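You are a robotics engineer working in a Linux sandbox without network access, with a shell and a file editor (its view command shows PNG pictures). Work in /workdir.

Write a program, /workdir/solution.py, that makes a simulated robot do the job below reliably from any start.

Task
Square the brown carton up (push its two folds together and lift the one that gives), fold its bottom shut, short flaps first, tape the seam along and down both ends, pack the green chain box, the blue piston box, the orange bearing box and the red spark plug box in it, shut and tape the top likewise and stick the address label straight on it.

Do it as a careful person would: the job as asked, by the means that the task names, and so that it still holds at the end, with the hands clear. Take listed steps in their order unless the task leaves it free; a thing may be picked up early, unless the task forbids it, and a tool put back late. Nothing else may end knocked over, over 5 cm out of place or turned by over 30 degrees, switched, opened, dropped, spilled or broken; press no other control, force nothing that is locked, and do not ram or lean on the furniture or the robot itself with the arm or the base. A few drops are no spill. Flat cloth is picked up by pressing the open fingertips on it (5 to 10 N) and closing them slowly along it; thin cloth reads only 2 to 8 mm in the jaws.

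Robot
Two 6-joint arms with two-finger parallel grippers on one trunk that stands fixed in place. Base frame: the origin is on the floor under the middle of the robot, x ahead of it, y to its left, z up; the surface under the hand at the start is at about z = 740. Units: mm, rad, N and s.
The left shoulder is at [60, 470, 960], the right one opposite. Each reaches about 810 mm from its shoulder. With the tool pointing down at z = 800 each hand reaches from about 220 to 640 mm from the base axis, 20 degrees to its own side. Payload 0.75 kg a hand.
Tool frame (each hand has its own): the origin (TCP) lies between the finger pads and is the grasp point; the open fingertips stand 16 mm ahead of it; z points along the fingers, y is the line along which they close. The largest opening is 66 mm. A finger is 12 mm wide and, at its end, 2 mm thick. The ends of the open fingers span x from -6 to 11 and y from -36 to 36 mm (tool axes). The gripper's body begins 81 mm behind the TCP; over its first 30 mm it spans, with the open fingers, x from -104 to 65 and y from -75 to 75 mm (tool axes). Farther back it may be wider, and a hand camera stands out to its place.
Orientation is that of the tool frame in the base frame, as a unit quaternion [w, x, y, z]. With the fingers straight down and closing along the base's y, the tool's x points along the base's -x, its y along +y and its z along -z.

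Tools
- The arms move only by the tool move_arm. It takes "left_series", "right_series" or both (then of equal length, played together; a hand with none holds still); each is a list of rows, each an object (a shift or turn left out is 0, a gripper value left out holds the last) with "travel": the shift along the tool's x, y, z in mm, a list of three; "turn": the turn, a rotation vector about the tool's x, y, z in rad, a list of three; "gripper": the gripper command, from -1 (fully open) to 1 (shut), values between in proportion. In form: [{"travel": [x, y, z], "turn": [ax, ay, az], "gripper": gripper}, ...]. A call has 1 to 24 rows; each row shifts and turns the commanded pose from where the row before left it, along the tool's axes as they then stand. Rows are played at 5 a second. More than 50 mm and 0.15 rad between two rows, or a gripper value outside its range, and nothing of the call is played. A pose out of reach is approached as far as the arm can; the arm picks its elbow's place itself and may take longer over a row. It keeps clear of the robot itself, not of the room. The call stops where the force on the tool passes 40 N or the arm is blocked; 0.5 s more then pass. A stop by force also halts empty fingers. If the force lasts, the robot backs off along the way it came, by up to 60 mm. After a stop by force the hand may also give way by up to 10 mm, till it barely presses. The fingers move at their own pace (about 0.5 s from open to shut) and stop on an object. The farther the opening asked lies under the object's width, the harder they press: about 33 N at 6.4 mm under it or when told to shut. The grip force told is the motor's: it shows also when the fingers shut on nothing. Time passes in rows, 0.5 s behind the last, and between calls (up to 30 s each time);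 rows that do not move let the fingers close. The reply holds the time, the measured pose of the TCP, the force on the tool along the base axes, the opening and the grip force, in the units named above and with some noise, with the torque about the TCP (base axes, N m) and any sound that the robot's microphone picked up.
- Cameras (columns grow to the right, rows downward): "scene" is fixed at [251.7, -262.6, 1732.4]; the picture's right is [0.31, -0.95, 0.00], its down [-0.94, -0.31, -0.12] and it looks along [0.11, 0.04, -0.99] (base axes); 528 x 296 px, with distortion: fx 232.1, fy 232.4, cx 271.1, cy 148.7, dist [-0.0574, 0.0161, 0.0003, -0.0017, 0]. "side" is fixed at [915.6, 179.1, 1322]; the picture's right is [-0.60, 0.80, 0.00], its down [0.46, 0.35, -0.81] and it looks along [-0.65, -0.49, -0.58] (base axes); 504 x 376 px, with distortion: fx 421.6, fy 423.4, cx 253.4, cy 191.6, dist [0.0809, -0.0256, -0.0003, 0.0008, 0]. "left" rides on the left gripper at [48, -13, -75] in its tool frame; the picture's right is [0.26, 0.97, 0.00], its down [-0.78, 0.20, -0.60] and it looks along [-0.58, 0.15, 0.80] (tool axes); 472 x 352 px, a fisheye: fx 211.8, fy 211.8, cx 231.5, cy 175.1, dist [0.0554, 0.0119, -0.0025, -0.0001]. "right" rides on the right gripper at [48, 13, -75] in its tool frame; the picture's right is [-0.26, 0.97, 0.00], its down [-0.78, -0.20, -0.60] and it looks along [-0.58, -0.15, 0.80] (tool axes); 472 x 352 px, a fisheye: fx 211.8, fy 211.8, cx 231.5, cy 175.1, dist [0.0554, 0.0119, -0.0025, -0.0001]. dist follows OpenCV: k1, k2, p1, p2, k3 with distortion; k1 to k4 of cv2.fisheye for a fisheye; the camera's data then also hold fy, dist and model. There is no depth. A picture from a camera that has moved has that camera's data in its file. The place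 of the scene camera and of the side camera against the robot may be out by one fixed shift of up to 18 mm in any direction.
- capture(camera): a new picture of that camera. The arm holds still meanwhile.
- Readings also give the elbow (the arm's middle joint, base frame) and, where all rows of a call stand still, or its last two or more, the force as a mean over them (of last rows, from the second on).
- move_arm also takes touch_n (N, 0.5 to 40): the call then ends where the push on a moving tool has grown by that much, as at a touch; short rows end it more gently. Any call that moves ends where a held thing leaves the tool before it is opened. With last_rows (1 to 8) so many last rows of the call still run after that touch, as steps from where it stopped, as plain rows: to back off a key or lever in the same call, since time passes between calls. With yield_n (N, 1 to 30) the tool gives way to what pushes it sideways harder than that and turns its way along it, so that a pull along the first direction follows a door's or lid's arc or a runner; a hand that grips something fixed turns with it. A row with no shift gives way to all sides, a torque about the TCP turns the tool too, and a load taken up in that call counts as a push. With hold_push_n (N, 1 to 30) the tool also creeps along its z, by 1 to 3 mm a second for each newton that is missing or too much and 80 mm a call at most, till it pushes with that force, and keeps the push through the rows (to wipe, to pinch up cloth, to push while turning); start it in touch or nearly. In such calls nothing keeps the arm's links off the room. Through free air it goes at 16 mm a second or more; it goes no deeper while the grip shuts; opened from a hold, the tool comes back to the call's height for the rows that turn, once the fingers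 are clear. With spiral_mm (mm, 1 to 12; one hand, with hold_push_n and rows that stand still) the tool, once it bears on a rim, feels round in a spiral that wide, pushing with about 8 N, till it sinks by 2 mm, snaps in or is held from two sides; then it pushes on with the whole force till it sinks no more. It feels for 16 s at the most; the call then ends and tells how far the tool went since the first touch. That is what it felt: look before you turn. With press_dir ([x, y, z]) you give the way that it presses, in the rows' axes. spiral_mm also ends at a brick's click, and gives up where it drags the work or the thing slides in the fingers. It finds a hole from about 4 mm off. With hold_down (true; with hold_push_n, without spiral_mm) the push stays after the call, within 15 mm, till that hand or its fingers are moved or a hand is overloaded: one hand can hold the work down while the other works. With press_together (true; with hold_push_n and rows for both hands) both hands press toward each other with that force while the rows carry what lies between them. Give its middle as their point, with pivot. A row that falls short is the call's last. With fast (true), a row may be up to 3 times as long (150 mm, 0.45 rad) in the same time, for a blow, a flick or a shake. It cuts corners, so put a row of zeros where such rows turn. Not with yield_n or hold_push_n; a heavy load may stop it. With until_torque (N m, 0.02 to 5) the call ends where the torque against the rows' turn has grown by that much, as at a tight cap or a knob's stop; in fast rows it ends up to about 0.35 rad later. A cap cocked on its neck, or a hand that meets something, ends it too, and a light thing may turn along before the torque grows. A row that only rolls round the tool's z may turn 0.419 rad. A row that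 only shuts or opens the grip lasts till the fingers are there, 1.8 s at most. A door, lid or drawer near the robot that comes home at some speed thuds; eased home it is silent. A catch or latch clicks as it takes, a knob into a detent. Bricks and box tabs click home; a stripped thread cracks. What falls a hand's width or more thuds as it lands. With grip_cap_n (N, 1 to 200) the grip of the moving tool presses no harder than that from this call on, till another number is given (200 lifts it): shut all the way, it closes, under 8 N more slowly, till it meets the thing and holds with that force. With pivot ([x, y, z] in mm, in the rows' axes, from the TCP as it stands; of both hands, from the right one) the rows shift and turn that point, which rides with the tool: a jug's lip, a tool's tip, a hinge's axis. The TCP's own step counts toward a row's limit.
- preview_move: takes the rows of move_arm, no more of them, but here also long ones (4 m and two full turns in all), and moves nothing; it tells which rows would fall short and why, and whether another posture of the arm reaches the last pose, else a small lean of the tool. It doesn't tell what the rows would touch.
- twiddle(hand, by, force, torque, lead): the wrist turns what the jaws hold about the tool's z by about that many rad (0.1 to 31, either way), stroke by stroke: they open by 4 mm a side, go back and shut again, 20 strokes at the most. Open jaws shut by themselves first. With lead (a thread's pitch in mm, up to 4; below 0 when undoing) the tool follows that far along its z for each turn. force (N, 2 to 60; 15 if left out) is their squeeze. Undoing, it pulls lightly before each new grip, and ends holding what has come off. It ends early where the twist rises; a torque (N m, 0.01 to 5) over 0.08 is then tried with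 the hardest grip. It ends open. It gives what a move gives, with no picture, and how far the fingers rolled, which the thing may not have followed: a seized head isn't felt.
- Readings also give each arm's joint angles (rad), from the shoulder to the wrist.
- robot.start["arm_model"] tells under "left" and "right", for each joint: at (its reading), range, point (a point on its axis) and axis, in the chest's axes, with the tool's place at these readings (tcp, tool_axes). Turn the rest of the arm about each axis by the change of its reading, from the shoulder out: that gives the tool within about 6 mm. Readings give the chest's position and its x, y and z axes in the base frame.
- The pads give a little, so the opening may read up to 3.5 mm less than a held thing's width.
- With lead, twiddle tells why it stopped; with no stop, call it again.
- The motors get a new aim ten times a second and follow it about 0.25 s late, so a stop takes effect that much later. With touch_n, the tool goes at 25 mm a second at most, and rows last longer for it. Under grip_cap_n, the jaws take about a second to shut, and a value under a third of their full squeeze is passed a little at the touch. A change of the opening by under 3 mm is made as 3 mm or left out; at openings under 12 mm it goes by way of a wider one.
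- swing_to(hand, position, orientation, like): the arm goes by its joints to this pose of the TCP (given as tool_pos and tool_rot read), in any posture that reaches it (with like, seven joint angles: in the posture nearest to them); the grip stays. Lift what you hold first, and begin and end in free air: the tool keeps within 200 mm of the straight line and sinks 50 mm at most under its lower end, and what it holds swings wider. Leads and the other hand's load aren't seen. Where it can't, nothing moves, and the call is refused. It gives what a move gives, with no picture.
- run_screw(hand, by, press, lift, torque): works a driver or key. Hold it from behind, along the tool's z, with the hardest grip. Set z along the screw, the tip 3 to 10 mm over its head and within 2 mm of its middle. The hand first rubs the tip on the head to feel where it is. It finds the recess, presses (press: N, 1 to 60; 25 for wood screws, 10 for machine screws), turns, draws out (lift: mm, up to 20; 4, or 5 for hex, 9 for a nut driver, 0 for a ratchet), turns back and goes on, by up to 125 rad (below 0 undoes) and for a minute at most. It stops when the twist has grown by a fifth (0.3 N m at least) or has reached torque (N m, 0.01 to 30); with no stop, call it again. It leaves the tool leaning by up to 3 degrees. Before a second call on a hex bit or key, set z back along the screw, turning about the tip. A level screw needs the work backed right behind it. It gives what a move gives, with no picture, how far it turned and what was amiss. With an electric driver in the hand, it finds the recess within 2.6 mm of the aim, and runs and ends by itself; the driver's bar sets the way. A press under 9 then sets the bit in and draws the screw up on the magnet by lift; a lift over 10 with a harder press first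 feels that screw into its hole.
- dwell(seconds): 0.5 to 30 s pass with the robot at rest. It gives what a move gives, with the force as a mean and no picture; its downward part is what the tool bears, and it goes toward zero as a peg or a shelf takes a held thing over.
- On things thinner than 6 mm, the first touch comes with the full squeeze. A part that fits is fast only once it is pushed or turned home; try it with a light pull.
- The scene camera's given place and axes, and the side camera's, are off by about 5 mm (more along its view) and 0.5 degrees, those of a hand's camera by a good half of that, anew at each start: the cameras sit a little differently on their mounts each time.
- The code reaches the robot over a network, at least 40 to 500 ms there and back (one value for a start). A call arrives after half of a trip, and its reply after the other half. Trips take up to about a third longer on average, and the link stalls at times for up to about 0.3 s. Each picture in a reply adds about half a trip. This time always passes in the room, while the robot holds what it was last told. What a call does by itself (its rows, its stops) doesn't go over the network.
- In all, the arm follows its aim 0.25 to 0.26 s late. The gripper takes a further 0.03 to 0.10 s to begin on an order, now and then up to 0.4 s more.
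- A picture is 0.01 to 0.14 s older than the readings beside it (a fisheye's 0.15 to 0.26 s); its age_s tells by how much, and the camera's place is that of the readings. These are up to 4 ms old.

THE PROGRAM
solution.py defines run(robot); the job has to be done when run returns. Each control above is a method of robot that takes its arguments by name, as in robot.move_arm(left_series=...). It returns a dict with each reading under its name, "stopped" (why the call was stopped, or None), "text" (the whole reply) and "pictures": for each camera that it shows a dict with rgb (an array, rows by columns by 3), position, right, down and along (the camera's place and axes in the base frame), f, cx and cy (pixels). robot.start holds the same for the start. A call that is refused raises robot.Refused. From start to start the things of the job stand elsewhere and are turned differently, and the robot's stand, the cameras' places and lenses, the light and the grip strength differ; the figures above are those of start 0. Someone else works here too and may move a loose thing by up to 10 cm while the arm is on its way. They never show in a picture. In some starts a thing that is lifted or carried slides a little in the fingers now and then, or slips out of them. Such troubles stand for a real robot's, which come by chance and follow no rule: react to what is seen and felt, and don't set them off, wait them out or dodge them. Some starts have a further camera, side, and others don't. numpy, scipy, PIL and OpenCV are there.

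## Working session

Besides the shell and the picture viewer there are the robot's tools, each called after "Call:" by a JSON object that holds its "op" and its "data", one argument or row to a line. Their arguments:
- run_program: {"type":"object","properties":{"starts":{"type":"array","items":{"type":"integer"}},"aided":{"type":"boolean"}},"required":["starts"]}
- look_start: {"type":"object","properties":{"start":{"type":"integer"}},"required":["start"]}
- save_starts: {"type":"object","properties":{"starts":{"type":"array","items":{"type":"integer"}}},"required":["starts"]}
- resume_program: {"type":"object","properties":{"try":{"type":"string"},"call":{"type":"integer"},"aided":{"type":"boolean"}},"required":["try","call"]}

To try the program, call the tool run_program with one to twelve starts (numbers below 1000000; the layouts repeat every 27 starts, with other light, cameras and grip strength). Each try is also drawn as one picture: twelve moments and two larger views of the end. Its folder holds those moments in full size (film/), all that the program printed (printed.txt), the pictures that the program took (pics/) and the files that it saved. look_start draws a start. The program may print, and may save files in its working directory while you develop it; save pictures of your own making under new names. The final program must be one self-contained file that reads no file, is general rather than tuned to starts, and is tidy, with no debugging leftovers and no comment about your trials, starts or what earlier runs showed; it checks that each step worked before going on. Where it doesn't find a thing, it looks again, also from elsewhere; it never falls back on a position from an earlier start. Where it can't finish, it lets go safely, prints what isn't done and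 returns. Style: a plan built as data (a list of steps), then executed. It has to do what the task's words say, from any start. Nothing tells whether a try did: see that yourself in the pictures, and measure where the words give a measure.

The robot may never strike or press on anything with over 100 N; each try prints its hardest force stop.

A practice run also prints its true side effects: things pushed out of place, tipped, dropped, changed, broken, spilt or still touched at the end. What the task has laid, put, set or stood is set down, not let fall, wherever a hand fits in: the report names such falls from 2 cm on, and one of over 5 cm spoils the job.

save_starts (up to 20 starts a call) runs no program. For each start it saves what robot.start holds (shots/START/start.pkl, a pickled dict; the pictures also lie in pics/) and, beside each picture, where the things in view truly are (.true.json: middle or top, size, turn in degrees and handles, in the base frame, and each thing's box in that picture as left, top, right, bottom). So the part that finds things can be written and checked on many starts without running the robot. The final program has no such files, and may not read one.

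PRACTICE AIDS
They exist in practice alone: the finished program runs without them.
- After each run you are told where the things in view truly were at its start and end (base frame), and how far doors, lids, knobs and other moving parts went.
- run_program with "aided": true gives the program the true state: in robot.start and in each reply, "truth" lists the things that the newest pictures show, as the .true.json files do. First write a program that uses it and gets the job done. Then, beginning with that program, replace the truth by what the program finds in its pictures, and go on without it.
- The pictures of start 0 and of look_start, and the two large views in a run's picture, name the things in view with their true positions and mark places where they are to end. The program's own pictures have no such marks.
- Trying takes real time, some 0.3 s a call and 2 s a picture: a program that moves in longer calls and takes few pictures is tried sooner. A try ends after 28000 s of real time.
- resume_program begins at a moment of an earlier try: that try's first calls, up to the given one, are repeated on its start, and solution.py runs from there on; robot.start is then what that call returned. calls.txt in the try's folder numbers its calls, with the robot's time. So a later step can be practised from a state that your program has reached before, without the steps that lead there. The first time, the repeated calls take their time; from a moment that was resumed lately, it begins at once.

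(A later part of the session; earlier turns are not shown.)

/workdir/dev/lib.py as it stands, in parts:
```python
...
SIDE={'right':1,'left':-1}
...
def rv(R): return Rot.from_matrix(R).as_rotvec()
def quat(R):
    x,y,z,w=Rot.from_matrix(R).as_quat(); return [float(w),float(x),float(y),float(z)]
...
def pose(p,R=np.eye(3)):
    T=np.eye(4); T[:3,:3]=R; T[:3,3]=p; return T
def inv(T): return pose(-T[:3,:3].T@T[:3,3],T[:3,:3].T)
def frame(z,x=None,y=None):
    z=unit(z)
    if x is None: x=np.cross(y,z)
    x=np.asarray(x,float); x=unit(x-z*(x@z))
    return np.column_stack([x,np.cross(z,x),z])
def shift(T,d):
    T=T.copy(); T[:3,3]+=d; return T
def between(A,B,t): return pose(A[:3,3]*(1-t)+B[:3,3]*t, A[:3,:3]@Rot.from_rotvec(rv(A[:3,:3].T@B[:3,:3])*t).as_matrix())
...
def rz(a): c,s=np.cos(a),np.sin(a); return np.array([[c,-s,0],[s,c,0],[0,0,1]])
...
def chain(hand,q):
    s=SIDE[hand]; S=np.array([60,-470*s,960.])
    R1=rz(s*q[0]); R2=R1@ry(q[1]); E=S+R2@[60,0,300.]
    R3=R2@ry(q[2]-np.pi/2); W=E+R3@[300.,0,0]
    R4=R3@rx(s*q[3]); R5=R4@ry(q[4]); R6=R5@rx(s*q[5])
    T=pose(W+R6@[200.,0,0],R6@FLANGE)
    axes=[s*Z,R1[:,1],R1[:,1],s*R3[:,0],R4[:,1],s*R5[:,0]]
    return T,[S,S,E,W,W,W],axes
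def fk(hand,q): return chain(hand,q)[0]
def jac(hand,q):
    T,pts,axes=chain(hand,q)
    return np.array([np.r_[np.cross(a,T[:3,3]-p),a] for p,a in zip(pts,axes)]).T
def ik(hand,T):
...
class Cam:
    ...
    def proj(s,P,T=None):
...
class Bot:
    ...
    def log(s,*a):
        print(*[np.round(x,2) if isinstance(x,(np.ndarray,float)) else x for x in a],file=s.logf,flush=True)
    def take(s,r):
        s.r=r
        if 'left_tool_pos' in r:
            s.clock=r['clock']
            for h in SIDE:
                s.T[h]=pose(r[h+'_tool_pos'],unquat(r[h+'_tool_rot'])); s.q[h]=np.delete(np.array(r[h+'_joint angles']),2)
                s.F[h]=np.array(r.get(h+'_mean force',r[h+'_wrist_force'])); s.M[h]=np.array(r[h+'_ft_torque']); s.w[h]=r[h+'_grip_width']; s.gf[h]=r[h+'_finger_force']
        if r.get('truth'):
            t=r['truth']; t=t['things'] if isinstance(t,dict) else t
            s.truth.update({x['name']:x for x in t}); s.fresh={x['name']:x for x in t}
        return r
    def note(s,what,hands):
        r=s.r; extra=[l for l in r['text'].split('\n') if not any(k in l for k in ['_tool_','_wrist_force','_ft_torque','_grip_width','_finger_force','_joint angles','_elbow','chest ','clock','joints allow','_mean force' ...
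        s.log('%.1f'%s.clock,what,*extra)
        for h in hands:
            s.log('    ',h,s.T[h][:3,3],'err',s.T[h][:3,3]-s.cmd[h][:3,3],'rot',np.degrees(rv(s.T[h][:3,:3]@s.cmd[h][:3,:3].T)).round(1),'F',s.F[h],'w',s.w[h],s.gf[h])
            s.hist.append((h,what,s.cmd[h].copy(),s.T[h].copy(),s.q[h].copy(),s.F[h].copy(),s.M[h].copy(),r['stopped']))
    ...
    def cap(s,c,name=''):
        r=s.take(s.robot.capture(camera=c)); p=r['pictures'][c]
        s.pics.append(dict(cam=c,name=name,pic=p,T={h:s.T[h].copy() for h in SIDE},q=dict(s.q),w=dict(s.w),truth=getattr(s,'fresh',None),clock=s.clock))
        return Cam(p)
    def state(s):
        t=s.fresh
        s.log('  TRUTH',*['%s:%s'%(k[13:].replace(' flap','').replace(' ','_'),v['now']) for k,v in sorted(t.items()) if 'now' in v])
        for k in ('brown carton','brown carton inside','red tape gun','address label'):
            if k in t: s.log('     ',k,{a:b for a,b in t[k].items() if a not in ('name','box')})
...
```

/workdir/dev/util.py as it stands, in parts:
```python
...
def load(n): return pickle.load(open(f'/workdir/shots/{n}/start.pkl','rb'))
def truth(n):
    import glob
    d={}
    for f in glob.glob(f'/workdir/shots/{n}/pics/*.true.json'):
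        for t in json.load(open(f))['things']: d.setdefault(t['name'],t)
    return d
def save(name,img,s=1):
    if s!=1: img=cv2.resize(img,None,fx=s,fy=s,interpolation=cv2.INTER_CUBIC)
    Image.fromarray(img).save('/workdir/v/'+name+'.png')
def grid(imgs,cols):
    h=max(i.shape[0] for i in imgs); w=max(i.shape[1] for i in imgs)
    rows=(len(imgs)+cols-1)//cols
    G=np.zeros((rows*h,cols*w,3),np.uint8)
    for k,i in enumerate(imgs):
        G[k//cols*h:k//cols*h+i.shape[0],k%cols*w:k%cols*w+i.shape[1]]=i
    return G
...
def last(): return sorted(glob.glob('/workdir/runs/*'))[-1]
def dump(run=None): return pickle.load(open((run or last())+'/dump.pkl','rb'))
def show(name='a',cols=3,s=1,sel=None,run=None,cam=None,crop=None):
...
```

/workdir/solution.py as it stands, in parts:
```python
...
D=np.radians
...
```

```bash
cd /workdir/dev; cat > vis.py <<'EOF'
from lib import *
def lab(rgb,blur=0.7):
    im=cv2.cvtColor(rgb.astype(np.float32)/255,cv2.COLOR_RGB2Lab)
    return cv2.GaussianBlur(im,(0,0),blur)
def sample(im,uv):
    uv=np.asarray(uv,np.float32); sh=uv.shape[:-1]; n=int(np.prod(sh)); m=-(-n//512)*512
    f=np.zeros((m,2),np.float32); f[:n]=uv.reshape(-1,2)
    o=cv2.remap(im,f.reshape(-1,512,2),None,cv2.INTER_LINEAR,borderMode=cv2.BORDER_CONSTANT)
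    return o.reshape(m,-1)[:n].reshape(sh+im.shape[2:])
def box_edges(T,size,eye):
    s=np.asarray(size,float)/2; e=(eye-T[:3,3])@T[:3,:3]; out=[]
    for a in range(3):
        b,c=(a+1)%3,(a+2)%3
        for i in (-1,1):
            for j in (-1,1):
                if i*e[b]>s[b] or j*e[c]>s[c]:
                    p=np.zeros((2,3)); p[:,a]=[-s[a],s[a]]; p[:,b]=i*s[b]; p[:,c]=j*s[c]; out.append(p@T[:3,:3].T+T[:3,3])
    return out
def dots(segs,step):
    P=[];D=[]
    for a,b in segs:
        L=np.linalg.norm(b-a); n=max(1,int(L/step)); t=(np.arange(n)+.5)/n
        P.append(a+(b-a)*t[:,None]); D.append(np.tile((b-a)/L,(n,1)))
    return np.concatenate(P),np.concatenate(D)
def normals(cam,P,D,T=None):
    uv=cam.proj(P,T); t=cam.proj(P+D,T)-uv; t/=np.linalg.norm(t,axis=-1,keepdims=True)+1e-9
    return uv,np.stack([-t[...,1],t[...,0]],-1)
def draw(cam,segs,T=None,col=(0,255,255),im=None,s=1):
    im=cv2.resize(cam.rgb,None,fx=s,fy=s,interpolation=cv2.INTER_CUBIC) if im is None else im
    for a,b in segs:
        uv=(cam.proj(np.linspace(a,b,12),T)+.5)*s-.5
        cv2.polylines(im,[(uv*16).clip(-1e5,1e5).astype(np.int32)],False,col,1,cv2.LINE_AA,4)
    return im
EOF
cat > truecam.py <<'EOF'
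from util import *; from vis import *
from scipy.optimize import least_squares
np.set_printoptions(suppress=True,precision=2,linewidth=200)
def scene_edges(tr,eye,carton=True):
    S=[]
    for k,t in tr.items():
        if k.endswith(' box'): S+=box_edges(pose(t['centre'],rz(np.radians(t['yaw']))),t['size'],eye)
        if k=='address label': S+=box_edges(pose(t['centre'],rz(np.radians(t['yaw']))),[76,114,0.01],eye)
        if k=='brown carton' and carton:
            T=pose(t['centre'],rz(np.radians(t['yaw'])))
            for a,b in [((-100,120,4),(240,120,8)),((-100,-120,4),(240,-120,8)),((-100,-120,4),(-100,120,4)),((240,-120,8),(240,120,8)),((40,50,9),(40,120,9)),((40,-50,9),(40,-120,9))]:
                S.append(np.array([a,b],float)@T[:3,:3].T+T[:3,3])
    return S
def truecam(pic,tr,carton=True):
    c=Cam(pic); L=lab(c.rgb); S=scene_edges(tr,c.T[:3,3],carton); P,D=dots(S,5)
    dark=cv2.dilate(((L[...,0]<25)&(np.hypot(L[...,1],L[...,2])<8)).astype(np.uint8),np.ones((5,5)))
    ok=(1-dark).astype(np.float32); ok[:2]=0; ok[-2:]=0; ok[:,:2]=0; ok[:,-2:]=0
    G=np.dstack([cv2.Sobel(L,-1,1,0,ksize=1),cv2.Sobel(L,-1,0,1,ksize=1)])*ok[...,None]/2
    def T(x): return c.T@pose(x[:3]*200,Rot.from_rotvec(x[3:]).as_matrix())
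    def resp(uv,n):
        gx=sample(G[...,:3].copy(),uv); gy=sample(G[...,3:].copy(),uv)
        g=np.linalg.norm(gx*n[...,:1]+gy*n[...,1:],axis=-1); return g/(g+4)
    best=(-1,None)
    g=np.radians(np.arange(-6,6.1,0.6)); 
    for rzv in np.radians(np.arange(-5,5.1,1.25)):
        for a in g:
            xs=[np.array([0,0,0,a,b,rzv]) for b in g]
            un=[normals(c,P[::2],D[::2],T(x)) for x in xs]
            sc=resp(np.array([u[0] for u in un]),np.array([u[1] for u in un])).sum(1); k=sc.argmax()
            if sc[k]>best[0]: best=(sc[k],xs[k])
    x=best[1]
    for r in (6,5,4,3,2,2):
        uv,n=normals(c,P,D,T(x)); o=np.arange(-r,r+.1,.25)
        R=resp(uv[:,None]+n[:,None]*o[None,:,None],n[:,None]); R=R/(1-R)*np.exp(-o**2/(2*r*r)); k=R.argmax(1); w=R.max(1); w=np.clip(w,0,1.5)*((k>0)&(k<len(o)-1))
        tg=uv+n*o[k][:,None]
        s=least_squares(lambda x:np.r_[((c.proj(P,T(x))-tg)*n).sum(1)*w,x[:3]*10],x,loss='cauchy',f_scale=0.7); x=s.x
    return T(x),S,(w>0.5).sum(),np.median(np.abs(s.fun[:-3][w>0.5]))
if __name__=='__main__':
  out={};ims=[]
  for run in ['../runs/006_start19','../runs/006_start5']:
    tr={}
    for p in dump(run)['pics']: tr.update(p['truth'])
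    for i,p in enumerate(dump(run)['pics']):
        Tc,S,n,e=truecam(p['pic'],tr); c=Cam(p['pic'])
        h=p['cam']; Tt=Tc@inv(inv(p['T'][h])@c.T); D=inv(p['T'][h])@Tt
        out[run,i]=(h,p['q'][h],p['T'][h],Tt,n,e)
        if i%4==0:
            print(h,p['q'][h],'dpos',(Tt[:3,3]-p['T'][h][:3,3]).round(1),'drot tool',np.degrees(rv(D[:3,:3])).round(1),n,e.round(2))
        if i%15==0: ims.append(draw(c,S,Tc,im=draw(c,S,col=(255,0,255))))
  pickle.dump(out,open('truecam.pkl','wb')); save('a',grid(ims,3))
EOF
time python3 truecam.py
```

```text
right [0.97 0.97 0.68 0.63 1.31 1.14] dpos [ 0.3  2.4 -1.7] drot tool [ 0.8 -2.4  3.1] 230 0.37
right [ 0.21  0.12  2.31 -1.56 -1.6   3.02] dpos [-15.9   5.4  -4.1] drot tool [2.8 0.2 3.8] 506 0.38
right [ 0.37  0.65  1.37  1.13  1.78 -0.35] dpos [ 0.6  3.7 -6.2] drot tool [2.7 0.8 4.7] 505 0.37
right [ 1.17  0.92  0.52 -0.34  1.32 -1.76] dpos [1.6 4.1 6.2] drot tool [0.1 1.2 2.5] 398 0.37
right [ 0.68  0.17  1.78  0.86  1.27 -0.53] dpos [ 1.3 -3.1  3.8] drot tool [2.3 1.5 3.3] 481 0.39
right [ 1.28  0.26  2.08  1.31 -0.73  2.81] dpos [-8.7  8.1  1.5] drot tool [1.8 0.7 2.1] 477 0.4
left [0.93 0.89 0.51 0.19 2.2  1.26] dpos [-1.8  0.8 -4.2] drot tool [1.7 0.5 1.1] 437 0.39
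left [0.74 0.22 1.74 0.23 1.43 0.69] dpos [ 1.9 -2.4 -1.5] drot tool [ 2.3  0.4 -0.2] 419 0.38
left [ 1.35 -0.02  2.01 -1.03  1.51 -1.57] dpos [-1.4  4.9 -7.9] drot tool [-1.5 -1.8  0. ] 437 0.38
left [ 1.39  0.46  1.86 -1.07  1.54 -0.9 ] dpos [-0.7  2.9 -8.1] drot tool [ 0.6 -2.   0.7] 452 0.41
left [ 0.9   0.33  1.66 -0.5   1.54 -1.09] dpos [-3.9 -0.3 -7.5] drot tool [-0.4 -2.1 -0. ] 424 0.39
right [ 1.21 -0.07  2.12 -1.15  0.65 -1.  ] dpos [1.1 0.8 3.3] drot tool [-1.7  1.9  0.7] 501 0.38
right [ 0.19  0.06  2.33  1.54  1.49 -0.07] dpos [-8.3  4.9  4. ] drot tool [1.3 1.4 1.2] 437 0.38
right [ 0.7   0.18  1.88  0.68  1.1  -0.38] dpos [-1.9  0.1  3.6] drot tool [0.4 2.4 1.2] 455 0.38
right [0.57 0.6  1.47 1.03 1.   0.9 ] dpos [-3.1 -1.6 -0.2] drot tool [2.9 0.7 0.8] 460 0.39
right [ 0.8   0.27  2.35 -0.84 -0.81  2.63] dpos [ 7.2 -4.2 -5.4] drot tool [ 2.4 -1.2  1. ] 372 0.37
right [0.96 1.04 0.21 0.27 2.05 0.31] dpos [ 4.9 -9.   1.8] drot tool [0.8 1.7 1.5] 468 0.41
left [0.66 0.14 1.9  0.6  1.13 0.32] dpos [-0.3  3.4 -3.2] drot tool [-3.6  0.7  4.6] 488 0.38
left [ 1.35 -0.05  2.03 -1.05  1.33 -1.27] dpos [ 4.2 -4.5 11.6] drot tool [-1.5  2.6  3.3] 363 0.38
left [0.6  0.55 1.54 0.97 1.03 1.78] dpos [-7.5  1.1 -6.3] drot tool [-1.5 -3.4  5. ] 372 0.35
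left [0.72 0.68 1.19 0.36 1.45 2.02] dpos [ 1.6  3.8 -1.4] drot tool [-0.3 -3.7  3.6] 265 0.36
left [ 0.83  0.9   0.28 -0.38  2.17 -1.66] dpos [-8.1  2.2 -0.1] drot tool [3.  2.6 1.8] 402 0.39
real	1m44.466s
user	1m43.972s
sys	0m0.606s
```

View /workdir/v/a.png

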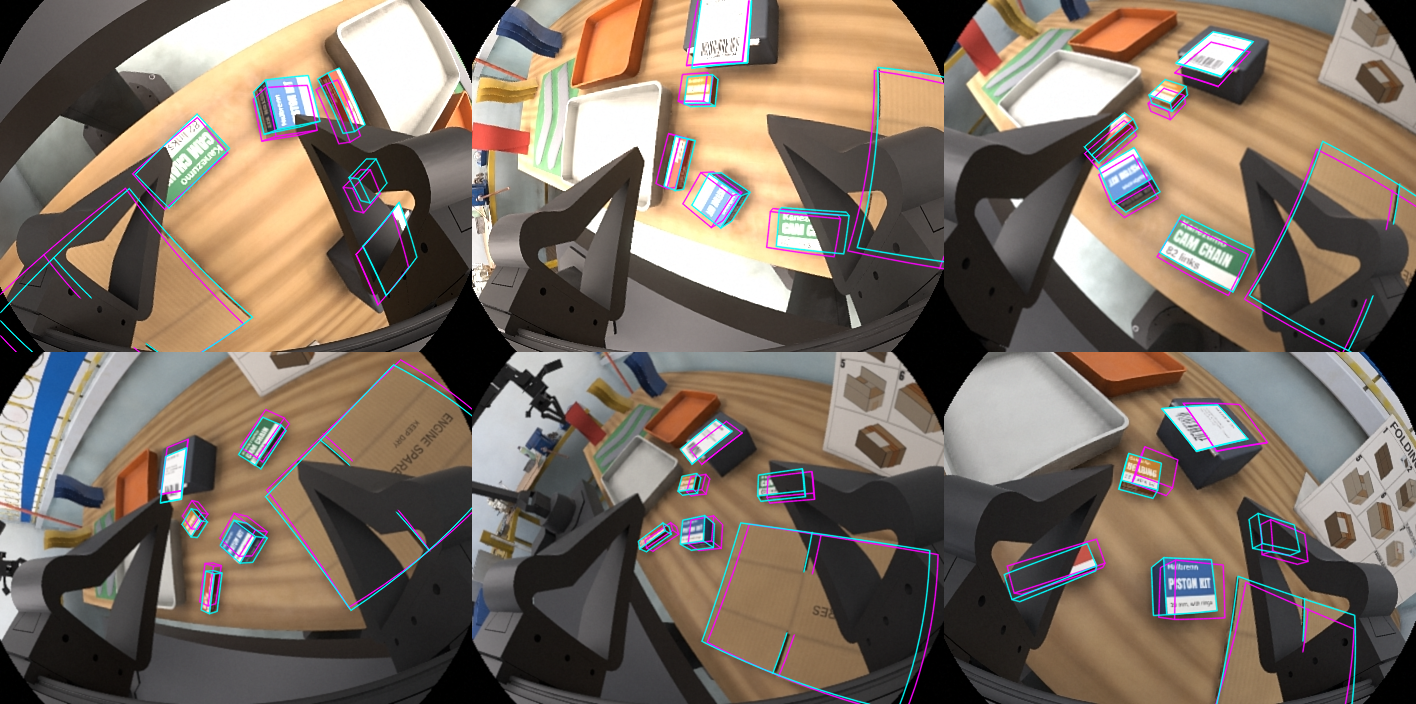

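```bash
cd /workdir/dev; cat > ident2.py <<'EOF'
from util import *; from vis import *
from scipy.optimize import least_squares
np.set_printoptions(suppress=True,precision=2,linewidth=200)
O=pickle.load(open('truecam.pkl','rb'))
def grav(h,q):
    T,pts,ax=chain(h,q)
    ms=[(0.8,(pts[1]+pts[2])/2,2),(0.6,(pts[2]+pts[3])/2,3),(0.4,pts[3],3),(0.7,pts[3]+90*T[:3,2]-10*T[:3,0],6)]
    return np.array([sum(-9.81*m*np.cross(ax[j],P-pts[j])[2]/1000 for m,P,n in ms if j<n) for j in range(6)])
for run in ['../runs/006_start19','../runs/006_start5']:
  H=[x for x in dump(run)['hist'] if x[1]=='move']
  for hand in SIDE:
    E=[]
    for (r,i),v in O.items():
        if r==run and v[0]==hand and v[4]>300:
            s=ik(hand,H[i][2]); dq=(min(s,key=lambda a:np.abs(a-v[1]).sum())-v[1]) if s else np.zeros(6)
            E.append(v+(dq,))
    def err(A,B): return np.r_[A[:3,3]-B[:3,3],200*rv(A[:3,:3]@B[:3,:3].T)]
    for name,n in (('none',0),('offs',6),('offs+mount',12),('+flex',18),('+sign',24),('+fric',30)):
        def res(x):
            x=np.r_[x,np.zeros(30-len(x))]; r=[]
            for h,q,T,Tt,_,_,dq in E:
                g=grav(h,q)
                qq=q+x[:6]+x[12:18]*g+x[18:24]*np.tanh(g/0.05)+x[24:30]*np.tanh((dq+[0,.02,.008,0,0,0])/0.004)
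                r+=list(err(T@inv(fk(h,q))@fk(h,qq)@pose(x[6:9]*200,Rot.from_rotvec(x[9:12]).as_matrix()),Tt))
            return np.r_[r,x*30]
        x=least_squares(res,np.zeros(n),loss='soft_l1',f_scale=3).x if n else np.zeros(0)
        r=res(x)[:6*len(E)].reshape(-1,6)
        print(run[-8:],hand,name,'pos',np.sqrt((r[:,:3]**2).mean(0)),'deg',np.degrees(np.sqrt((r[:,3:]**2).mean(0))/200))
        if n in(12,30): print('      ',np.degrees(x).round(1))
EOF
python3 ident2.py
```

```text
_start19 right none pos [7.67 5.17 4.36] deg [2.43 1.96 1.75]
_start19 right offs pos [3.03 2.08 3.58] deg [0.63 0.47 0.41]
_start19 right offs+mount pos [2.99 2.21 3.01] deg [0.49 0.36 0.34]
       [ 0.9  0.6 -0.8 -2.5 -0.4  2.2  0.1  0.2 -0.9 -0.3 -0.6  2.2]
_start19 right +flex pos [2.97 2.14 2.89] deg [0.5  0.38 0.32]
_start19 right +sign pos [3.01 2.11 2.86] deg [0.47 0.41 0.32]
_start19 right +fric pos [3.05 2.02 2.6 ] deg [0.47 0.43 0.32]
       [ 0.9  0.4 -0.2 -2.5 -0.4  2.1  0.1  0.4 -1.  -0.3 -0.6  2.1  0.  -0.  -0.1  0.5  0.1 -0.1  0.   0.4 -0.2 -0.1 -0.   0.2  0.1 -0.2 -0.1  0.1 -0.   0.2]
_start19 left none pos [2.36 3.02 5.23] deg [1.57 1.24 0.61]
_start19 left offs pos [1.26 2.59 1.48] deg [0.47 0.25 0.19]
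_start19 left offs+mount pos [1.35 1.68 1.09] deg [0.43 0.28 0.21]
       [-0.4 -0.5  0.5  1.6 -1.2 -0.2 -0.9  0.   0.6 -0.1  0.1  0.2]
_start19 left +flex pos [1.34 1.69 1.12] deg [0.4  0.28 0.22]
_start19 left +sign pos [1.36 1.67 1.11] deg [0.41 0.27 0.22]
_start19 left +fric pos [1.3  1.68 1.09] deg [0.39 0.28 0.24]
       [-0.4 -0.2  0.4  1.6 -1.1 -0.2 -0.8  0.   0.7 -0.1  0.2  0.2 -0.  -0.  -0.1  0.2  0.3  0.1  0.  -0.2  0.4  0.2  0.  -0.   0.1  0.   0.   0.2 -0.   0.1]
6_start5 right none pos [5.37 3.93 3.15] deg [1.65 1.56 1.54]
6_start5 right offs pos [3.71 3.   1.93] deg [0.52 0.58 0.57]
6_start5 right offs+mount pos [3.33 2.56 1.4 ] deg [0.45 0.54 0.42]
       [ 0.   0.6 -1.1 -0.9  2.5  0.8 -0.7  0.2 -0.6  0.5 -0.2  0.8]
6_start5 right +flex pos [3.24 2.55 1.41] deg [0.44 0.53 0.41]
6_start5 right +sign pos [3.25 2.53 1.41] deg [0.41 0.54 0.43]
6_start5 right +fric pos [3.28 2.5  1.39] deg [0.42 0.55 0.43]
       [ 0.   0.5 -0.4 -1.   2.5  0.7 -0.7  0.2 -0.6  0.5 -0.3  0.7  0.  -0.  -0.1 -0.4 -0.1  0.5 -0.   0.5 -0.4  0.  -0.1  0.3 -0.  -0.  -0.   0.   0.1  0. ]
6_start5 left none pos [3.59 4.41 6.4 ] deg [2.83 2.22 3.87]
6_start5 left offs pos [2.26 1.77 1.42] deg [0.5  0.59 0.27]
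6_start5 left offs+mount pos [1.81 1.33 1.51] deg [0.45 0.48 0.2 ]
       [ 0.9  0.7 -1.  -3.3  1.2 -1.2 -0.2 -0.1 -0.6 -0.4 -0.2  1.2]
6_start5 left +flex pos [1.75 1.28 1.34] deg [0.47 0.5  0.18]
6_start5 left +sign pos [1.73 1.25 1.34] deg [0.48 0.47 0.21]
6_start5 left +fric pos [1.71 1.31 1.25] deg [0.46 0.46 0.21]
       [ 0.9  0.5 -0.8 -3.3  1.2 -1.2 -0.2 -0.1 -0.7 -0.4 -0.3  1.2 -0.  -0.   0.1 -0.4  0.2  0.   0.   0.5 -0.8  0.1 -0.1  0.2  0.   0.1  0.   0.1 -0.   0.1]
```

```bash
cd /workdir/dev; cat > ident.py <<'EOF'
from util import *; from vis import *
from scipy.optimize import least_squares
np.set_printoptions(suppress=True,precision=2,linewidth=200)
runs=['../runs/006_start19','../runs/006_start5']
def greg(h,q):
    T,pts,ax=chain(h,q); out=[]
    for V,js in ((pts[2]-pts[1],[1]),(pts[3]-pts[2],[1,2]),(100*T[:3,2],[1,2,3,4,5]),(100*T[:3,0],[1,2,3,4,5])):
        out.append([np.cross(ax[j],V)[2]/1000 if j in js else 0 for j in range(6)])
    return np.array(out).T
ALL=[]
for run in runs:
  H=dump(run)['hist']
  for hand in SIDE:
    rows=[];prev=None
    for h,what,C,T,q,F,M,st in H:
        if h!=hand: continue
        s=ik(h,C)
        if s and prev is not None and abs(q[4])>0.3:
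            qc=min(s,key=lambda a:np.abs(a-q).sum()); mv=q-prev
            rows.append((qc-q,np.sign(mv)*(np.abs(mv)>0.004),greg(h,q),what=='move'))
        prev=q
    dq,sg,G,mv=[np.array(x) for x in zip(*rows)]; ALL.append((dq,sg,G,mv))
for name,(dq,sg,G,mv) in list(enumerate(ALL))+[('all',[np.concatenate(x) for x in zip(*ALL)])]:
    for j in range(6):
        m=(sg[:,j]!=0)&mv
        A=np.c_[sg[m,j],G[m,j]]
        x=np.linalg.lstsq(A,dq[m,j],rcond=1e-4)[0]
        if name=='all': print(name,'j',j,m.sum(),'x*1000',x*1000,'res',np.std(A@x-dq[m,j])*1000//0.1/10)
        else: print(round(x[0]*1000,1),end=' ')
    print()
P=dump('../runs/004_start0')['pics'][0]; c=Cam(P['pic']); T=P['T']['right']
ims=[]
for y in (-33,33):
    xs=np.arange(-50,50,.25); zs=np.arange(-100,25,.25)
    Q=np.stack(np.broadcast_arrays(xs[:,None],float(y),zs[None,:]),-1)
    im=sample(c.rgb,c.proj(Q@T[:3,:3].T+T[:3,3])); im=(255*(im/255.)**0.5).astype(np.uint8)
    for k in range(0,500,80): cv2.line(im,(k,0),(k,400),(0,255,255),1)
    for k in range(40,400,80): cv2.line(im,(0,k),(500,k),(0,255,255),1)
    ims.append(im)
save('a',grid(ims,2))
print(set(truth(n)['green chain box']['foot_top_z'][0] for n in range(27)))
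EOF
python3 ident.py
```

```text
3.6 11.4 7.7 3.1 2.6 4.3 
4.1 10.3 6.5 0.8 0.7 2.4 
4.2 11.8 8.7 1.5 0.8 3.7 
5.4 11.1 4.9 -0.4 0.4 4.6 
all j 0 58 x*1000 [4.32 0.   0.   0.   0.  ] res 2.1
all j 1 57 x*1000 [11.01 44.37 44.21 36.6   0.92] res 3.0
all j 2 80 x*1000 [ 7.15  0.   31.99 -8.8  -5.63] res 4.3
all j 3 57 x*1000 [ 1.84  0.    0.   69.94 -7.7 ] res 4.0
all j 4 76 x*1000 [ 1.15  0.    0.   56.19 -4.65] res 3.5
all j 5 63 x*1000 [ 3.76  0.    0.   -0.    4.57] res 4.4

{740.0}
```

View /workdir/v/a.png

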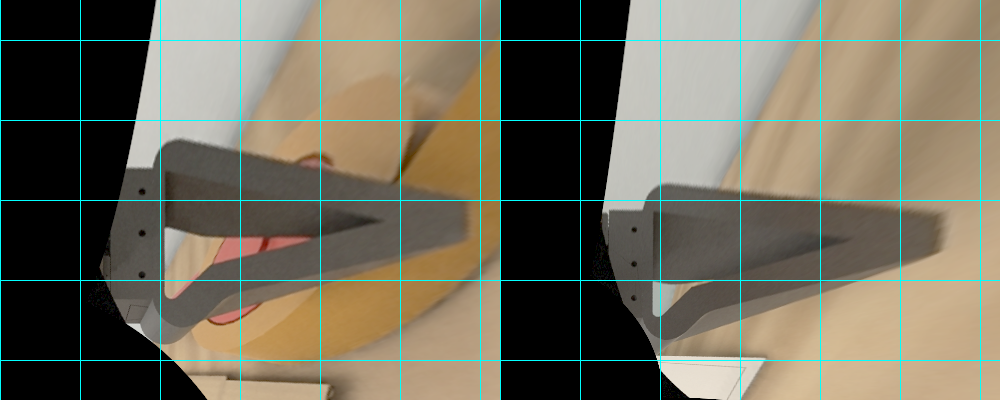

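```bash
cd /workdir/dev
cat > cal.py <<'EOF'
from util import *; from vis import *
from scipy.optimize import least_squares
O=pickle.load(open('truecam.pkl','rb')); C={}
for run in ['../runs/006_start19','../runs/006_start5']:
  for hand in SIDE:
    E=[v for (r,i),v in O.items() if r==run and v[0]==hand and v[4]>300]
    def err(A,B): return np.r_[A[:3,3]-B[:3,3],250*rv(A[:3,:3]@B[:3,:3].T)]/2.5
    def res(x):
        r=[err(T@inv(fk(h,q))@fk(h,q+x[:6])@pose(x[6:9],Rot.from_rotvec(x[9:12]).as_matrix()),Tt) for h,q,T,Tt,_,_ in E]
        return np.r_[np.ravel(r),x[:6]/0.04,x[6:9]/2,x[9:]/0.005]
    x=least_squares(res,np.zeros(12),loss='soft_l1').x; C[int(run.split('start')[1]),hand]=x; print(np.degrees(x[:6]).round(1),x[6:9].round(1),np.degrees(x[9:]).round(1))
pickle.dump(C,open('cal.pkl','wb'))
EOF
python3 cal.py
cat > bot.py <<'EOF'
from vis import *
D=np.radians
FRICTION=np.array([5.0,11.5,10.0,4.0,2.5,5.0])/1000
GIVE=np.array([6.0,3.8,4.4,12.0,10.0,12.0])/1000
def sag(hand,q):
    T,pts,ax=chain(hand,q)
    lift=lambda j,V: np.cross(ax[j],V)[2]/1e6
    up,fore,tool=pts[2]-pts[1],pts[3]-pts[2],100*T[:3,2]-12*T[:3,0]
    return np.array([0,lift(1,44*up+44*fore+33*tool),lift(2,30*fore+30*tool),lift(3,70*tool),lift(4,56*tool),lift(5,60*tool)])
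def tip(p,z,x=None,y=None):
    R=frame(z,x,y); return pose(np.array(p,float)-16*R[:,2],R)
class Unreachable(Exception): pass
class Bot2(Bot):
    def __init__(s,robot,start=None,resume=None):
        s.offs={h:np.zeros(6) for h in SIDE}
        if start is not None:
            C=pickle.load(open('/workdir/dev/cal.pkl','rb')); s.offs={h:C[start,h][:6] for h in SIDE}
        Bot.__init__(s,robot)
        s.sign={h:np.zeros(6) for h in SIDE}; s.aim={h:s.q[h]+s.offs[h] for h in SIDE}; s.push={h:np.zeros(3) for h in SIDE}
        s.qc={h:s.q[h].copy() for h in SIDE}; s.states=[]; s.ncall=0; s.rec=[]
        if resume:
            st=[x for x in pickle.load(open('/workdir/runs/%s/dump.pkl'%resume[0],'rb'))['states'] if x['n']<=resume[1]][-1]
            for k in ('cmd','sign','aim','push','qc','truth','mem'): setattr(s,k,st[k])
            s.ncall=resume[1]
        else: s.mem={}
    def take(s,r):
        s.ncall=getattr(s,'ncall',0)+1
        return Bot.take(s,r)
    def keep(s):
        import copy
        s.states.append(copy.deepcopy(dict(n=s.ncall,**{k:getattr(s,k) for k in ('cmd','sign','aim','push','qc','truth','mem')})))
    def dump(s): pickle.dump(dict(hist=s.hist,pics=s.pics,states=s.states,rec=s.rec),open('dump.pkl','wb'))
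    def at(s,h): return fk(h,s.q[h]+s.offs[h])
    def goal(s,h): return fk(h,s.aim[h])
    def solve(s,h,T,near):
        S=ik(h,T)
        if not S: raise Unreachable('%s %s'%(h,T[:3,3].round()))
        return min(S,key=lambda q:np.abs(q-near).max())
    def order(s,h,q,sign,push):
        r=q-s.offs[h]
        return r+sag(h,r)+FRICTION*sign+GIVE*(jac(h,r)[:3].T@push)/1000
    def report(s,what,hands):
        r=s.r; extra=[l for l in r['text'].split('\n') if not any(k in l for k in ['_tool_','_wrist_force','_ft_torque','_grip_width','_finger_force','_joint angles','_elbow','chest ','clock','joints allow','_mean force','stops so far'])]
        o=[]
        for h in hands:
            A=s.at(h); o.append('%s tip %s e%s F%s w%.1f'%(h[0].upper(),(A[:3,3]+16*A[:3,2]).round().astype(int),(A[:3,3]-s.goal(h)[:3,3]).round().astype(int),s.F[h].round().astype(int),s.w[h]))
            s.rec.append((h,what,s.qc[h].copy(),s.q[h].copy(),s.sign[h].copy(),s.push[h].copy(),s.F[h].copy(),s.M[h].copy(),s.ncall))
        s.log('#%d %.0fs'%(s.ncall,s.clock),what,*o,*extra); s.keep()
    def swing(s,h,T,near=None):
        S=ik(h,T)
        if not S: raise Unreachable('%s %s'%(h,T[:3,3].round()))
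        q=min(S,key=lambda q:abs(q[3])) if near is None else s.solve(h,T,near)
        s.sign[h]=np.sign(q-s.aim[h]); s.push[h]=np.zeros(3); qc=s.order(h,q,s.sign[h],s.push[h]); C=fk(h,qc)
        s.take(s.robot.swing_to(hand=h,position=C[:3,3].tolist(),orientation=quat(C[:3,:3]),like=np.insert(qc,2,0).tolist()))
        s.cmd[h]=C; s.aim[h]=q; s.qc[h]=qc; s.report('swing',[h])
    def move(s,left=None,right=None,grip=None,push=None,step=30.,turn=0.11,hold=0,name='move',**kw):
        ways={h:(w if isinstance(w,list) else [w]) for h,w in (('left',left),('right',right)) if w is not None}
        grip=grip or {}; push=push or {}
        for h in list(grip)+list(push): ways.setdefault(h,[s.goal(h)]*max([1]+[len(w) for w in ways.values()]))
        seq={h:[s.goal(h)] for h in ways}
        for k in range(len(next(iter(ways.values())))):
            A={h:seq[h][-1] for h in ways}
            n=max(max(np.linalg.norm(ways[h][k][:3,3]-A[h][:3,3])/step,np.linalg.norm(rv(A[h][:3,:3].T@ways[h][k][:3,:3]))/turn) for h in ways)
            n=max(1,int(np.ceil(n-1e-6)))
            for h in ways: seq[h]+=[between(A[h],ways[h][k],(i+1)/n) for i in range(n)]
        P={}
        for h in ways:
            q=s.aim[h]; sg=s.sign[h]; P[h]=[(q,sg,s.qc[h],s.cmd[h])]; s.push[h]=np.array(push.get(h,s.push[h]),float)
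            for T in seq[h][1:]+[seq[h][-1]]*hold:
                q2=s.solve(h,T,q); sg=np.clip(sg+(q2-q)/0.002,-1,1); q=q2; qc=s.order(h,q,sg,s.push[h]); P[h].append((q,sg,qc,fk(h,qc)))
        N=len(P[h])-1
        for i in range(0,N,24):
            j=min(N,i+24); args={}
            for h in ways:
                rows=[]
                for k in range(i,j):
                    d=inv(P[h][k][3])@P[h][k+1][3]; row=dict(travel=d[:3,3].round(4).tolist(),turn=rv(d[:3,:3]).round(6).tolist())
                    if h in grip: row['gripper']=float(grip[h])
                    rows.append(row)
                args[h+'_series']=rows
            r=s.take(s.robot.move_arm(**args,**kw))
            for h in ways: s.aim[h],s.sign[h],s.qc[h],s.cmd[h]=P[h][j]
            s.report(name,list(ways))
            if r['stopped']: raise RuntimeError('stopped')
        return r
    def by(s,h,d,**kw): return s.move(**{h:shift(s.goal(h),d)},**kw)
    def state(s,cam='scene',name=''):
        s.cap(cam,name); t=s.fresh
        ab=lambda k:''.join(w[0] for w in k.split()[2:] if w!='flap').upper()
        o=['%s:%d'%(ab(k),v['now']) for k,v in sorted(t.items()) if 'now' in v]
        for k in ('brown carton','brown carton inside','red tape gun'):
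            if k in t: o.append('| %s %s y%s t%s'%(k.split()[-1],[int(x) for x in t[k].get('centre',t[k].get('top'))],t[k].get('yaw'),t[k].get('tilt')))
        s.log('   pic%d'%(len(s.pics)-1),name,*o)
def runner(go,**kw):
    def run(robot):
        import traceback
        b=Bot2(robot,**kw)
        try: go(b)
        except Exception: b.log(traceback.format_exc()[-600:])
        b.dump()
    return run
EOF
cat > ../solution.py <<'EOF'
import sys; sys.path.insert(0,'/workdir/dev')
from bot import *
def go(b):
    c=b.truth['brown carton']; yaw=D(c['yaw']); u=np.array([np.cos(yaw),np.sin(yaw),0]); v=np.cross(Z,u); o=np.array(c['centre']); o[2]=740
    L=lambda a,h,t=D(45):tip(o+u*a+Z*h,u*np.sin(t)-Z*np.cos(t),x=-u)
    R=lambda a,h,t=D(20):tip(o+u*a+Z*h,-u*np.sin(t)-Z*np.cos(t),x=u)
    b.swing('left',L(-115,120)); b.swing('right',R(255,120))
    b.move(left=L(-115,20),right=R(255,20),hold=1)
    for z in (10,5,0,-5):
        b.move(left=L(-115,z),right=R(255,z),hold=2)
    b.cap('left'); b.cap('right')
    b.move(left=L(-104,0),right=R(244,1),step=3,hold=2)
    b.state()
    for a in (240,236,232):
        b.move(right=R(a,1),step=3,hold=2)
    b.state()
    for th in (10,20,40,60,90):
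        b.move(right=R(100+140*np.cos(D(th)),140*np.sin(D(th))-6),step=6,hold=2); b.state()
    b.cap('side')
    b.by('right',u*70,step=8); b.state(); b.take(b.robot.dwell(seconds=10)); b.state()
run=runner(go,start=19)
EOF
cat > l <<'EOF'
#!/bin/bash
d=${2:-$(ls -d /workdir/runs/* | tail -1)}; echo $d; tail -n ${1:-60} $d/log.txt | cut -c1-220; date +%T
EOF
chmod +x l
```

```text
[ 0.8  0.4 -0.6 -2.4 -0.4  4.2] [-0.1  0.2 -2.4] [-0.2 -0.5  0. ]
[-0.5 -0.4  0.6  1.6 -1.3 -0.4] [-2.5  0.   1.4] [-0.   0.1  0. ]
[ 0.1  0.6 -1.  -0.9  2.4  1.6] [-1.8  0.9 -2.1] [ 0.4 -0.1  0. ]
[ 0.9  0.7 -1.  -3.3  1.2 -2.4] [-0.5 -0.3 -2.2] [-0.3 -0.2  0. ]
```

Call:
{"op": "run_program", "data": {
  "starts": [19],
  "aided": true
}}

```text
start 19: the program ran to its end; ended at 60 s after 30 calls; force stops 0; side effects: carton left is still touched; picture: runs/007_start19/film.png
truly, at the start (base frame, mm): brown carton middle [405.0, -80.0, 742.0], turned -90.0 degrees; green chain box middle [299.0, 87.0, 751.0], turned -84.0 degrees; brown carton inside top [360.0, -80.0, 813.0], turned -90.0 degrees; blue piston box middle [319.0, 219.0, 761.0], turned 156.0 degrees; orange bearing box middle [482.0, 279.0, 750.0], turned -90.0 degrees; red spark plug box middle [361.0, 304.0, 752.0], turned 171.0 degrees; address label middle [550.0, 220.0, 815.0], turned -90.0 degrees; brown carton left bottom flap middle [323.0, -50.0, 748.0], turned to 0.0 degrees (shut 90.0, open 0.0); brown carton front bottom flap middle [319.0, -80.0, 742.0], turned to 0.0 degrees (shut 90.0, open 0.0); brown carton left wall middle [405.0, -50.0, 748.0], turned to 2.0 degrees (shut 90.0, open 0.0); brown carton back bottom flap middle [319.0, -220.0, 751.0], turned to 0.0 degrees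 (shut 90.0, open 0.0); brown carton left top flap middle [487.0, -50.0, 748.0], turned to 0.0 degrees (shut 90.0, open 0.0); brown carton back wall middle [405.0, -220.0, 751.0], turned to 178.0 degrees (shut 90.0, open 0.0); brown carton front top flap middle [491.0, -80.0, 742.0], turned to 0.0 degrees (shut 90.0, open 0.0); brown carton back top flap middle [491.0, -220.0, 751.0], turned to 0.0 degrees (shut 90.0, open 0.0); label feeder middle [576.0, 220.0, 777.0], turned -90.0 degrees
truly, at the end (base frame, mm): brown carton middle [406.0, -76.0, 742.0], turned -90.0 degrees; green chain box middle [299.0, 87.0, 751.0], turned -84.0 degrees; brown carton inside top [361.0, -75.0, 813.0], turned -90.0 degrees; blue piston box middle [319.0, 219.0, 761.0], turned 156.0 degrees; orange bearing box middle [482.0, 279.0, 750.0], turned -90.0 degrees; red spark plug box middle [361.0, 304.0, 752.0], turned 171.0 degrees; address label middle [550.0, 220.0, 815.0], turned -90.0 degrees; brown carton left wall middle [406.0, -45.0, 748.0], turned to 2.0 degrees (shut 90.0, open 0.0); brown carton left top flap middle [488.0, -46.0, 748.0], turned to 0.0 degrees (shut 90.0, open 0.0); brown carton left bottom flap middle [324.0, -45.0, 748.0], turned to 0.0 degrees (shut 90.0, open 0.0); brown carton front top flap middle [492.0, -76.0, 742.0], turned to 0.0 degrees (shut 90.0, open 0.0); brown carton back wall middle [405.0, -215.0, 751.0], turned to 178.0 degrees (shut 90.0, open 0.0); brown carton front bottom flap middle [319.0, -75.0, 742.0], turned to 0.0 degrees (shut 90.0, open 0.0); brown carton right wall middle [404.0, -246.0, 744.0], turned to 2.0 degrees (shut 90.0, open 0.0); brown carton right bottom flap middle [322.0, -245.0, 744.0], turned to -0.0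 degrees (shut 90.0, open 0.0); brown carton back bottom flap middle [318.0, -215.0, 751.0], turned to 0.0 degrees (shut 90.0, open 0.0)
truly, parts that move: brown carton left bottom flap turns from 90 (shut) to 0 (open) degrees: 0 at the start, 0 to 0 on the way, 0 at the end; brown carton front bottom flap turns from 90 (shut) to 0 (open) degrees: 0 at the start, 0 to 0 on the way, 0 at the end; brown carton left wall turns from 90 (shut) to 0 (open) degrees: 2 at the start, 2 to 2 on the way, 2 at the end; brown carton back bottom flap turns from 90 (shut) to 0 (open) degrees: 0 at the start, 0 to 0 on the way, 0 at the end; brown carton left top flap turns from 90 (shut) to 0 (open) degrees: 0 at the start, 0 to 0 on the way, 0 at the end; brown carton back wall turns from 90 (shut) to 0 (open) degrees: 178 at the start, 178 to 178 on the way, 178 at the end; brown carton front top flap turns from 90 (shut) to 0 (open) degrees: 0 at the start, 0 to 0 on the way, 0 at the end; brown carton back top flap turns from 90 (shut) to 0 (open) degrees: 0 at the start, 0 to 0 on the way, 0 at the end
```

```bash
cd /workdir/dev; ./l; python3 -c "
from util import *
show(s=1,sel=[0,1,6,8,9,11])"
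```

```text
/workdir/runs/007_start19
#1 3s swing L tip [406  35 861] e[1 0 1] F[ 1 -1  4] w66.0
#2 6s swing R tip [ 405 -335  860] e[0 0 0] F[10  2 -3] w66.0
#3 8s move L tip [407  35 760] e[2 0 0] F[-8  6  5] w66.0 R tip [ 403 -338  757] e[-2 -3 -3] F[3 2 3] w66.0
#4 10s move L tip [407  35 750] e[2 0 0] F[-7  6  5] w66.0 R tip [ 402 -338  746] e[-3 -3 -4] F[0 1 4] w66.0
#5 11s move L tip [408  34 747] e[ 3 -1  2] F[-8  7  7] w66.0 R tip [ 402 -338  743] e[-3 -3 -2] F[-5 -2 10] w64.5
#6 13s move L tip [409  34 747] e[ 4 -1  6] F[-8 10 13] w66.0 R tip [ 403 -338  743] e[-2 -3  3] F[-12  -5  20] w63.9
#7 14s move L tip [409  33 746] e[ 4 -2 11] F[-12  15  21] w66.0 R tip [ 403 -338  742] e[-2 -3  7] F[-17  -7  29] w62.7
#10 18s move L tip [414  27 747] e[8 4 7] F[-8 14 12] w66.0 R tip [ 408 -323  744] e[3 1 3] F[-5 -2 -2] w66.0
   pic2  BB:0 BT:0 BW:178 LB:0 LT:0 LW:2 RB:0 RW:2 | carton [405, -80, 742] y-90.0 t0 | inside [360, -80, 813] y-90.0 tNone | gun [439, -456, 769] y10.0 t0
#12 21s move R tip [ 410 -320  744] e[4 0 3] F[-7 -3  3] w66.0
#13 23s move R tip [ 409 -316  743] e[4 0 2] F[-7 -3  6] w66.0
#14 24s move R tip [ 411 -315  743] e[ 5 -3  2] F[-7 -6  9] w66.0
   pic3  BB:0 BT:0 BW:178 FT:0 LB:0 LT:0 LW:2 RB:0 RW:2 | carton [405, -73, 742] y-90.0 t0 | inside [361, -73, 814] y-90.0 tNone
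#16 27s move R tip [ 405 -318  758] e[ 0  0 -1] F[ 6  2 -7] w66.0
   pic4  BB:0 BW:178 FT:0 LB:0 LT:0 LW:2 RB:0 RW:2 | carton [405, -74, 742] y-90.0 t0 | inside [361, -73, 813] y-90.0 tNone | gun [439, -456, 769] y10.0 t0
#18 30s move R tip [ 407 -311  783] e[2 1 1] F[-1 -1 -6] w66.0
   pic5  BB:0 BT:0 BW:178 FT:0 LB:0 LT:0 LW:2 RB:0 RW:2 | carton [406, -74, 742] y-90.0 t0 | inside [361, -74, 813] y-90.0 tNone
#20 34s move R tip [ 405 -286  825] e[0 1 1] F[-1 -1 -6] w66.0
   pic6  BB:0 BW:178 FB:0 FT:0 LB:0 LT:0 LW:2 RB:0 RW:2 | carton [406, -74, 742] y-90.0 t0 | inside [361, -74, 813] y-90.0 tNone
#22 38s move R tip [ 406 -250  856] e[1 1 0] F[ 0 -1 -6] w66.0
   pic7  BB:0 BW:178 FB:0 FT:0 LB:0 LT:0 LW:2 RB:0 RW:2 | carton [406, -75, 742] y-90.0 t0 | inside [361, -74, 813] y-90.0 tNone
#24 43s move R tip [ 406 -179  875] e[1 1 1] F[-8 -6  0] w66.0
   pic8  BB:0 BT:0 BW:178 FB:0 FT:0 LB:0 LT:0 LW:2 RW:2 | carton [406, -75, 742] y-90.0 t0 | inside [361, -75, 813] y-90.0 tNone
#27 47s move R tip [ 405 -249  875] e[0 1 1] F[ 9  5 -2] w66.0
   pic10  BB:0 BW:178 FB:0 FT:0 LB:0 LT:0 LW:2 RB:0 RW:2 | carton [406, -75, 742] y-90.0 t0 | inside [361, -75, 813] y-90.0 tNone
   pic11  BB:0 BW:178 FB:0 FT:0 LB:0 LT:0 LW:2 RB:0 RW:2 | carton [406, -76, 742] y-90.0 t0 | inside [361, -75, 813] y-90.0 tNone
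21:24:27
```

View /workdir/v/a.png

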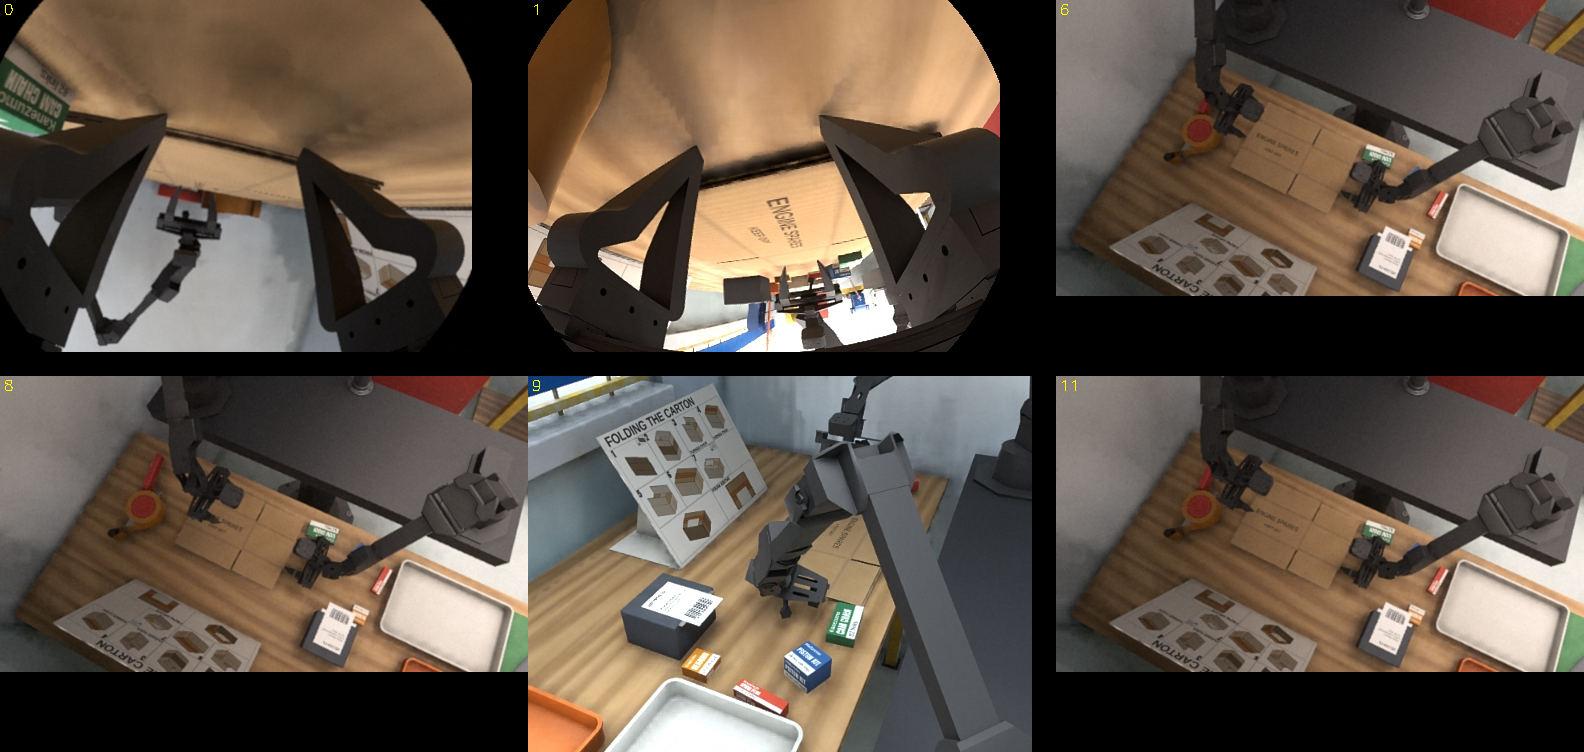

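```bash
cd /workdir/dev; sed -n 12,16p ../runs/007_start19/calls.txt; sed -i "s/s.log('#%d %.0fs'%(s.ncall,s.clock)/s.log('#%d %.0fs\/%.0f'%(s.ncall,s.clock,time.time()-T0)/; s/^D=np.radians/D=np.radians\nimport time; T0=time.time()/" bot.py
cat > ../solution.py <<'EOF'
import sys; sys.path.insert(0,'/workdir/dev')
from bot import *
def go(b):
    u=-Y; o=np.array([405,-73,740.])
    R=lambda a,h,t=D(20):tip(o+u*a+Z*h,-u*np.sin(t)-Z*np.cos(t),x=u)
    for a in (234,230):
        b.move(right=R(a,2),step=3,hold=1)
    b.state()
    b.move(right=R(228,12),step=3,hold=1); b.state()
    for th in (15,40,65,90):
        b.move(right=R(90+140*np.cos(D(th)),140*np.sin(D(th))-2),step=6,hold=1); b.state()
    b.cap('side'); b.cap('left')
    b.by('right',u*70,step=8); b.state(); b.take(b.robot.dwell(seconds=10)); b.state()
run=runner(go,start=19,resume=('007_start19',14))
EOF
```

```text
12 20.8 s move_arm
13 22.6 s move_arm
14 24.4 s move_arm
15 25.0 s capture
16 27.4 s move_arm
```

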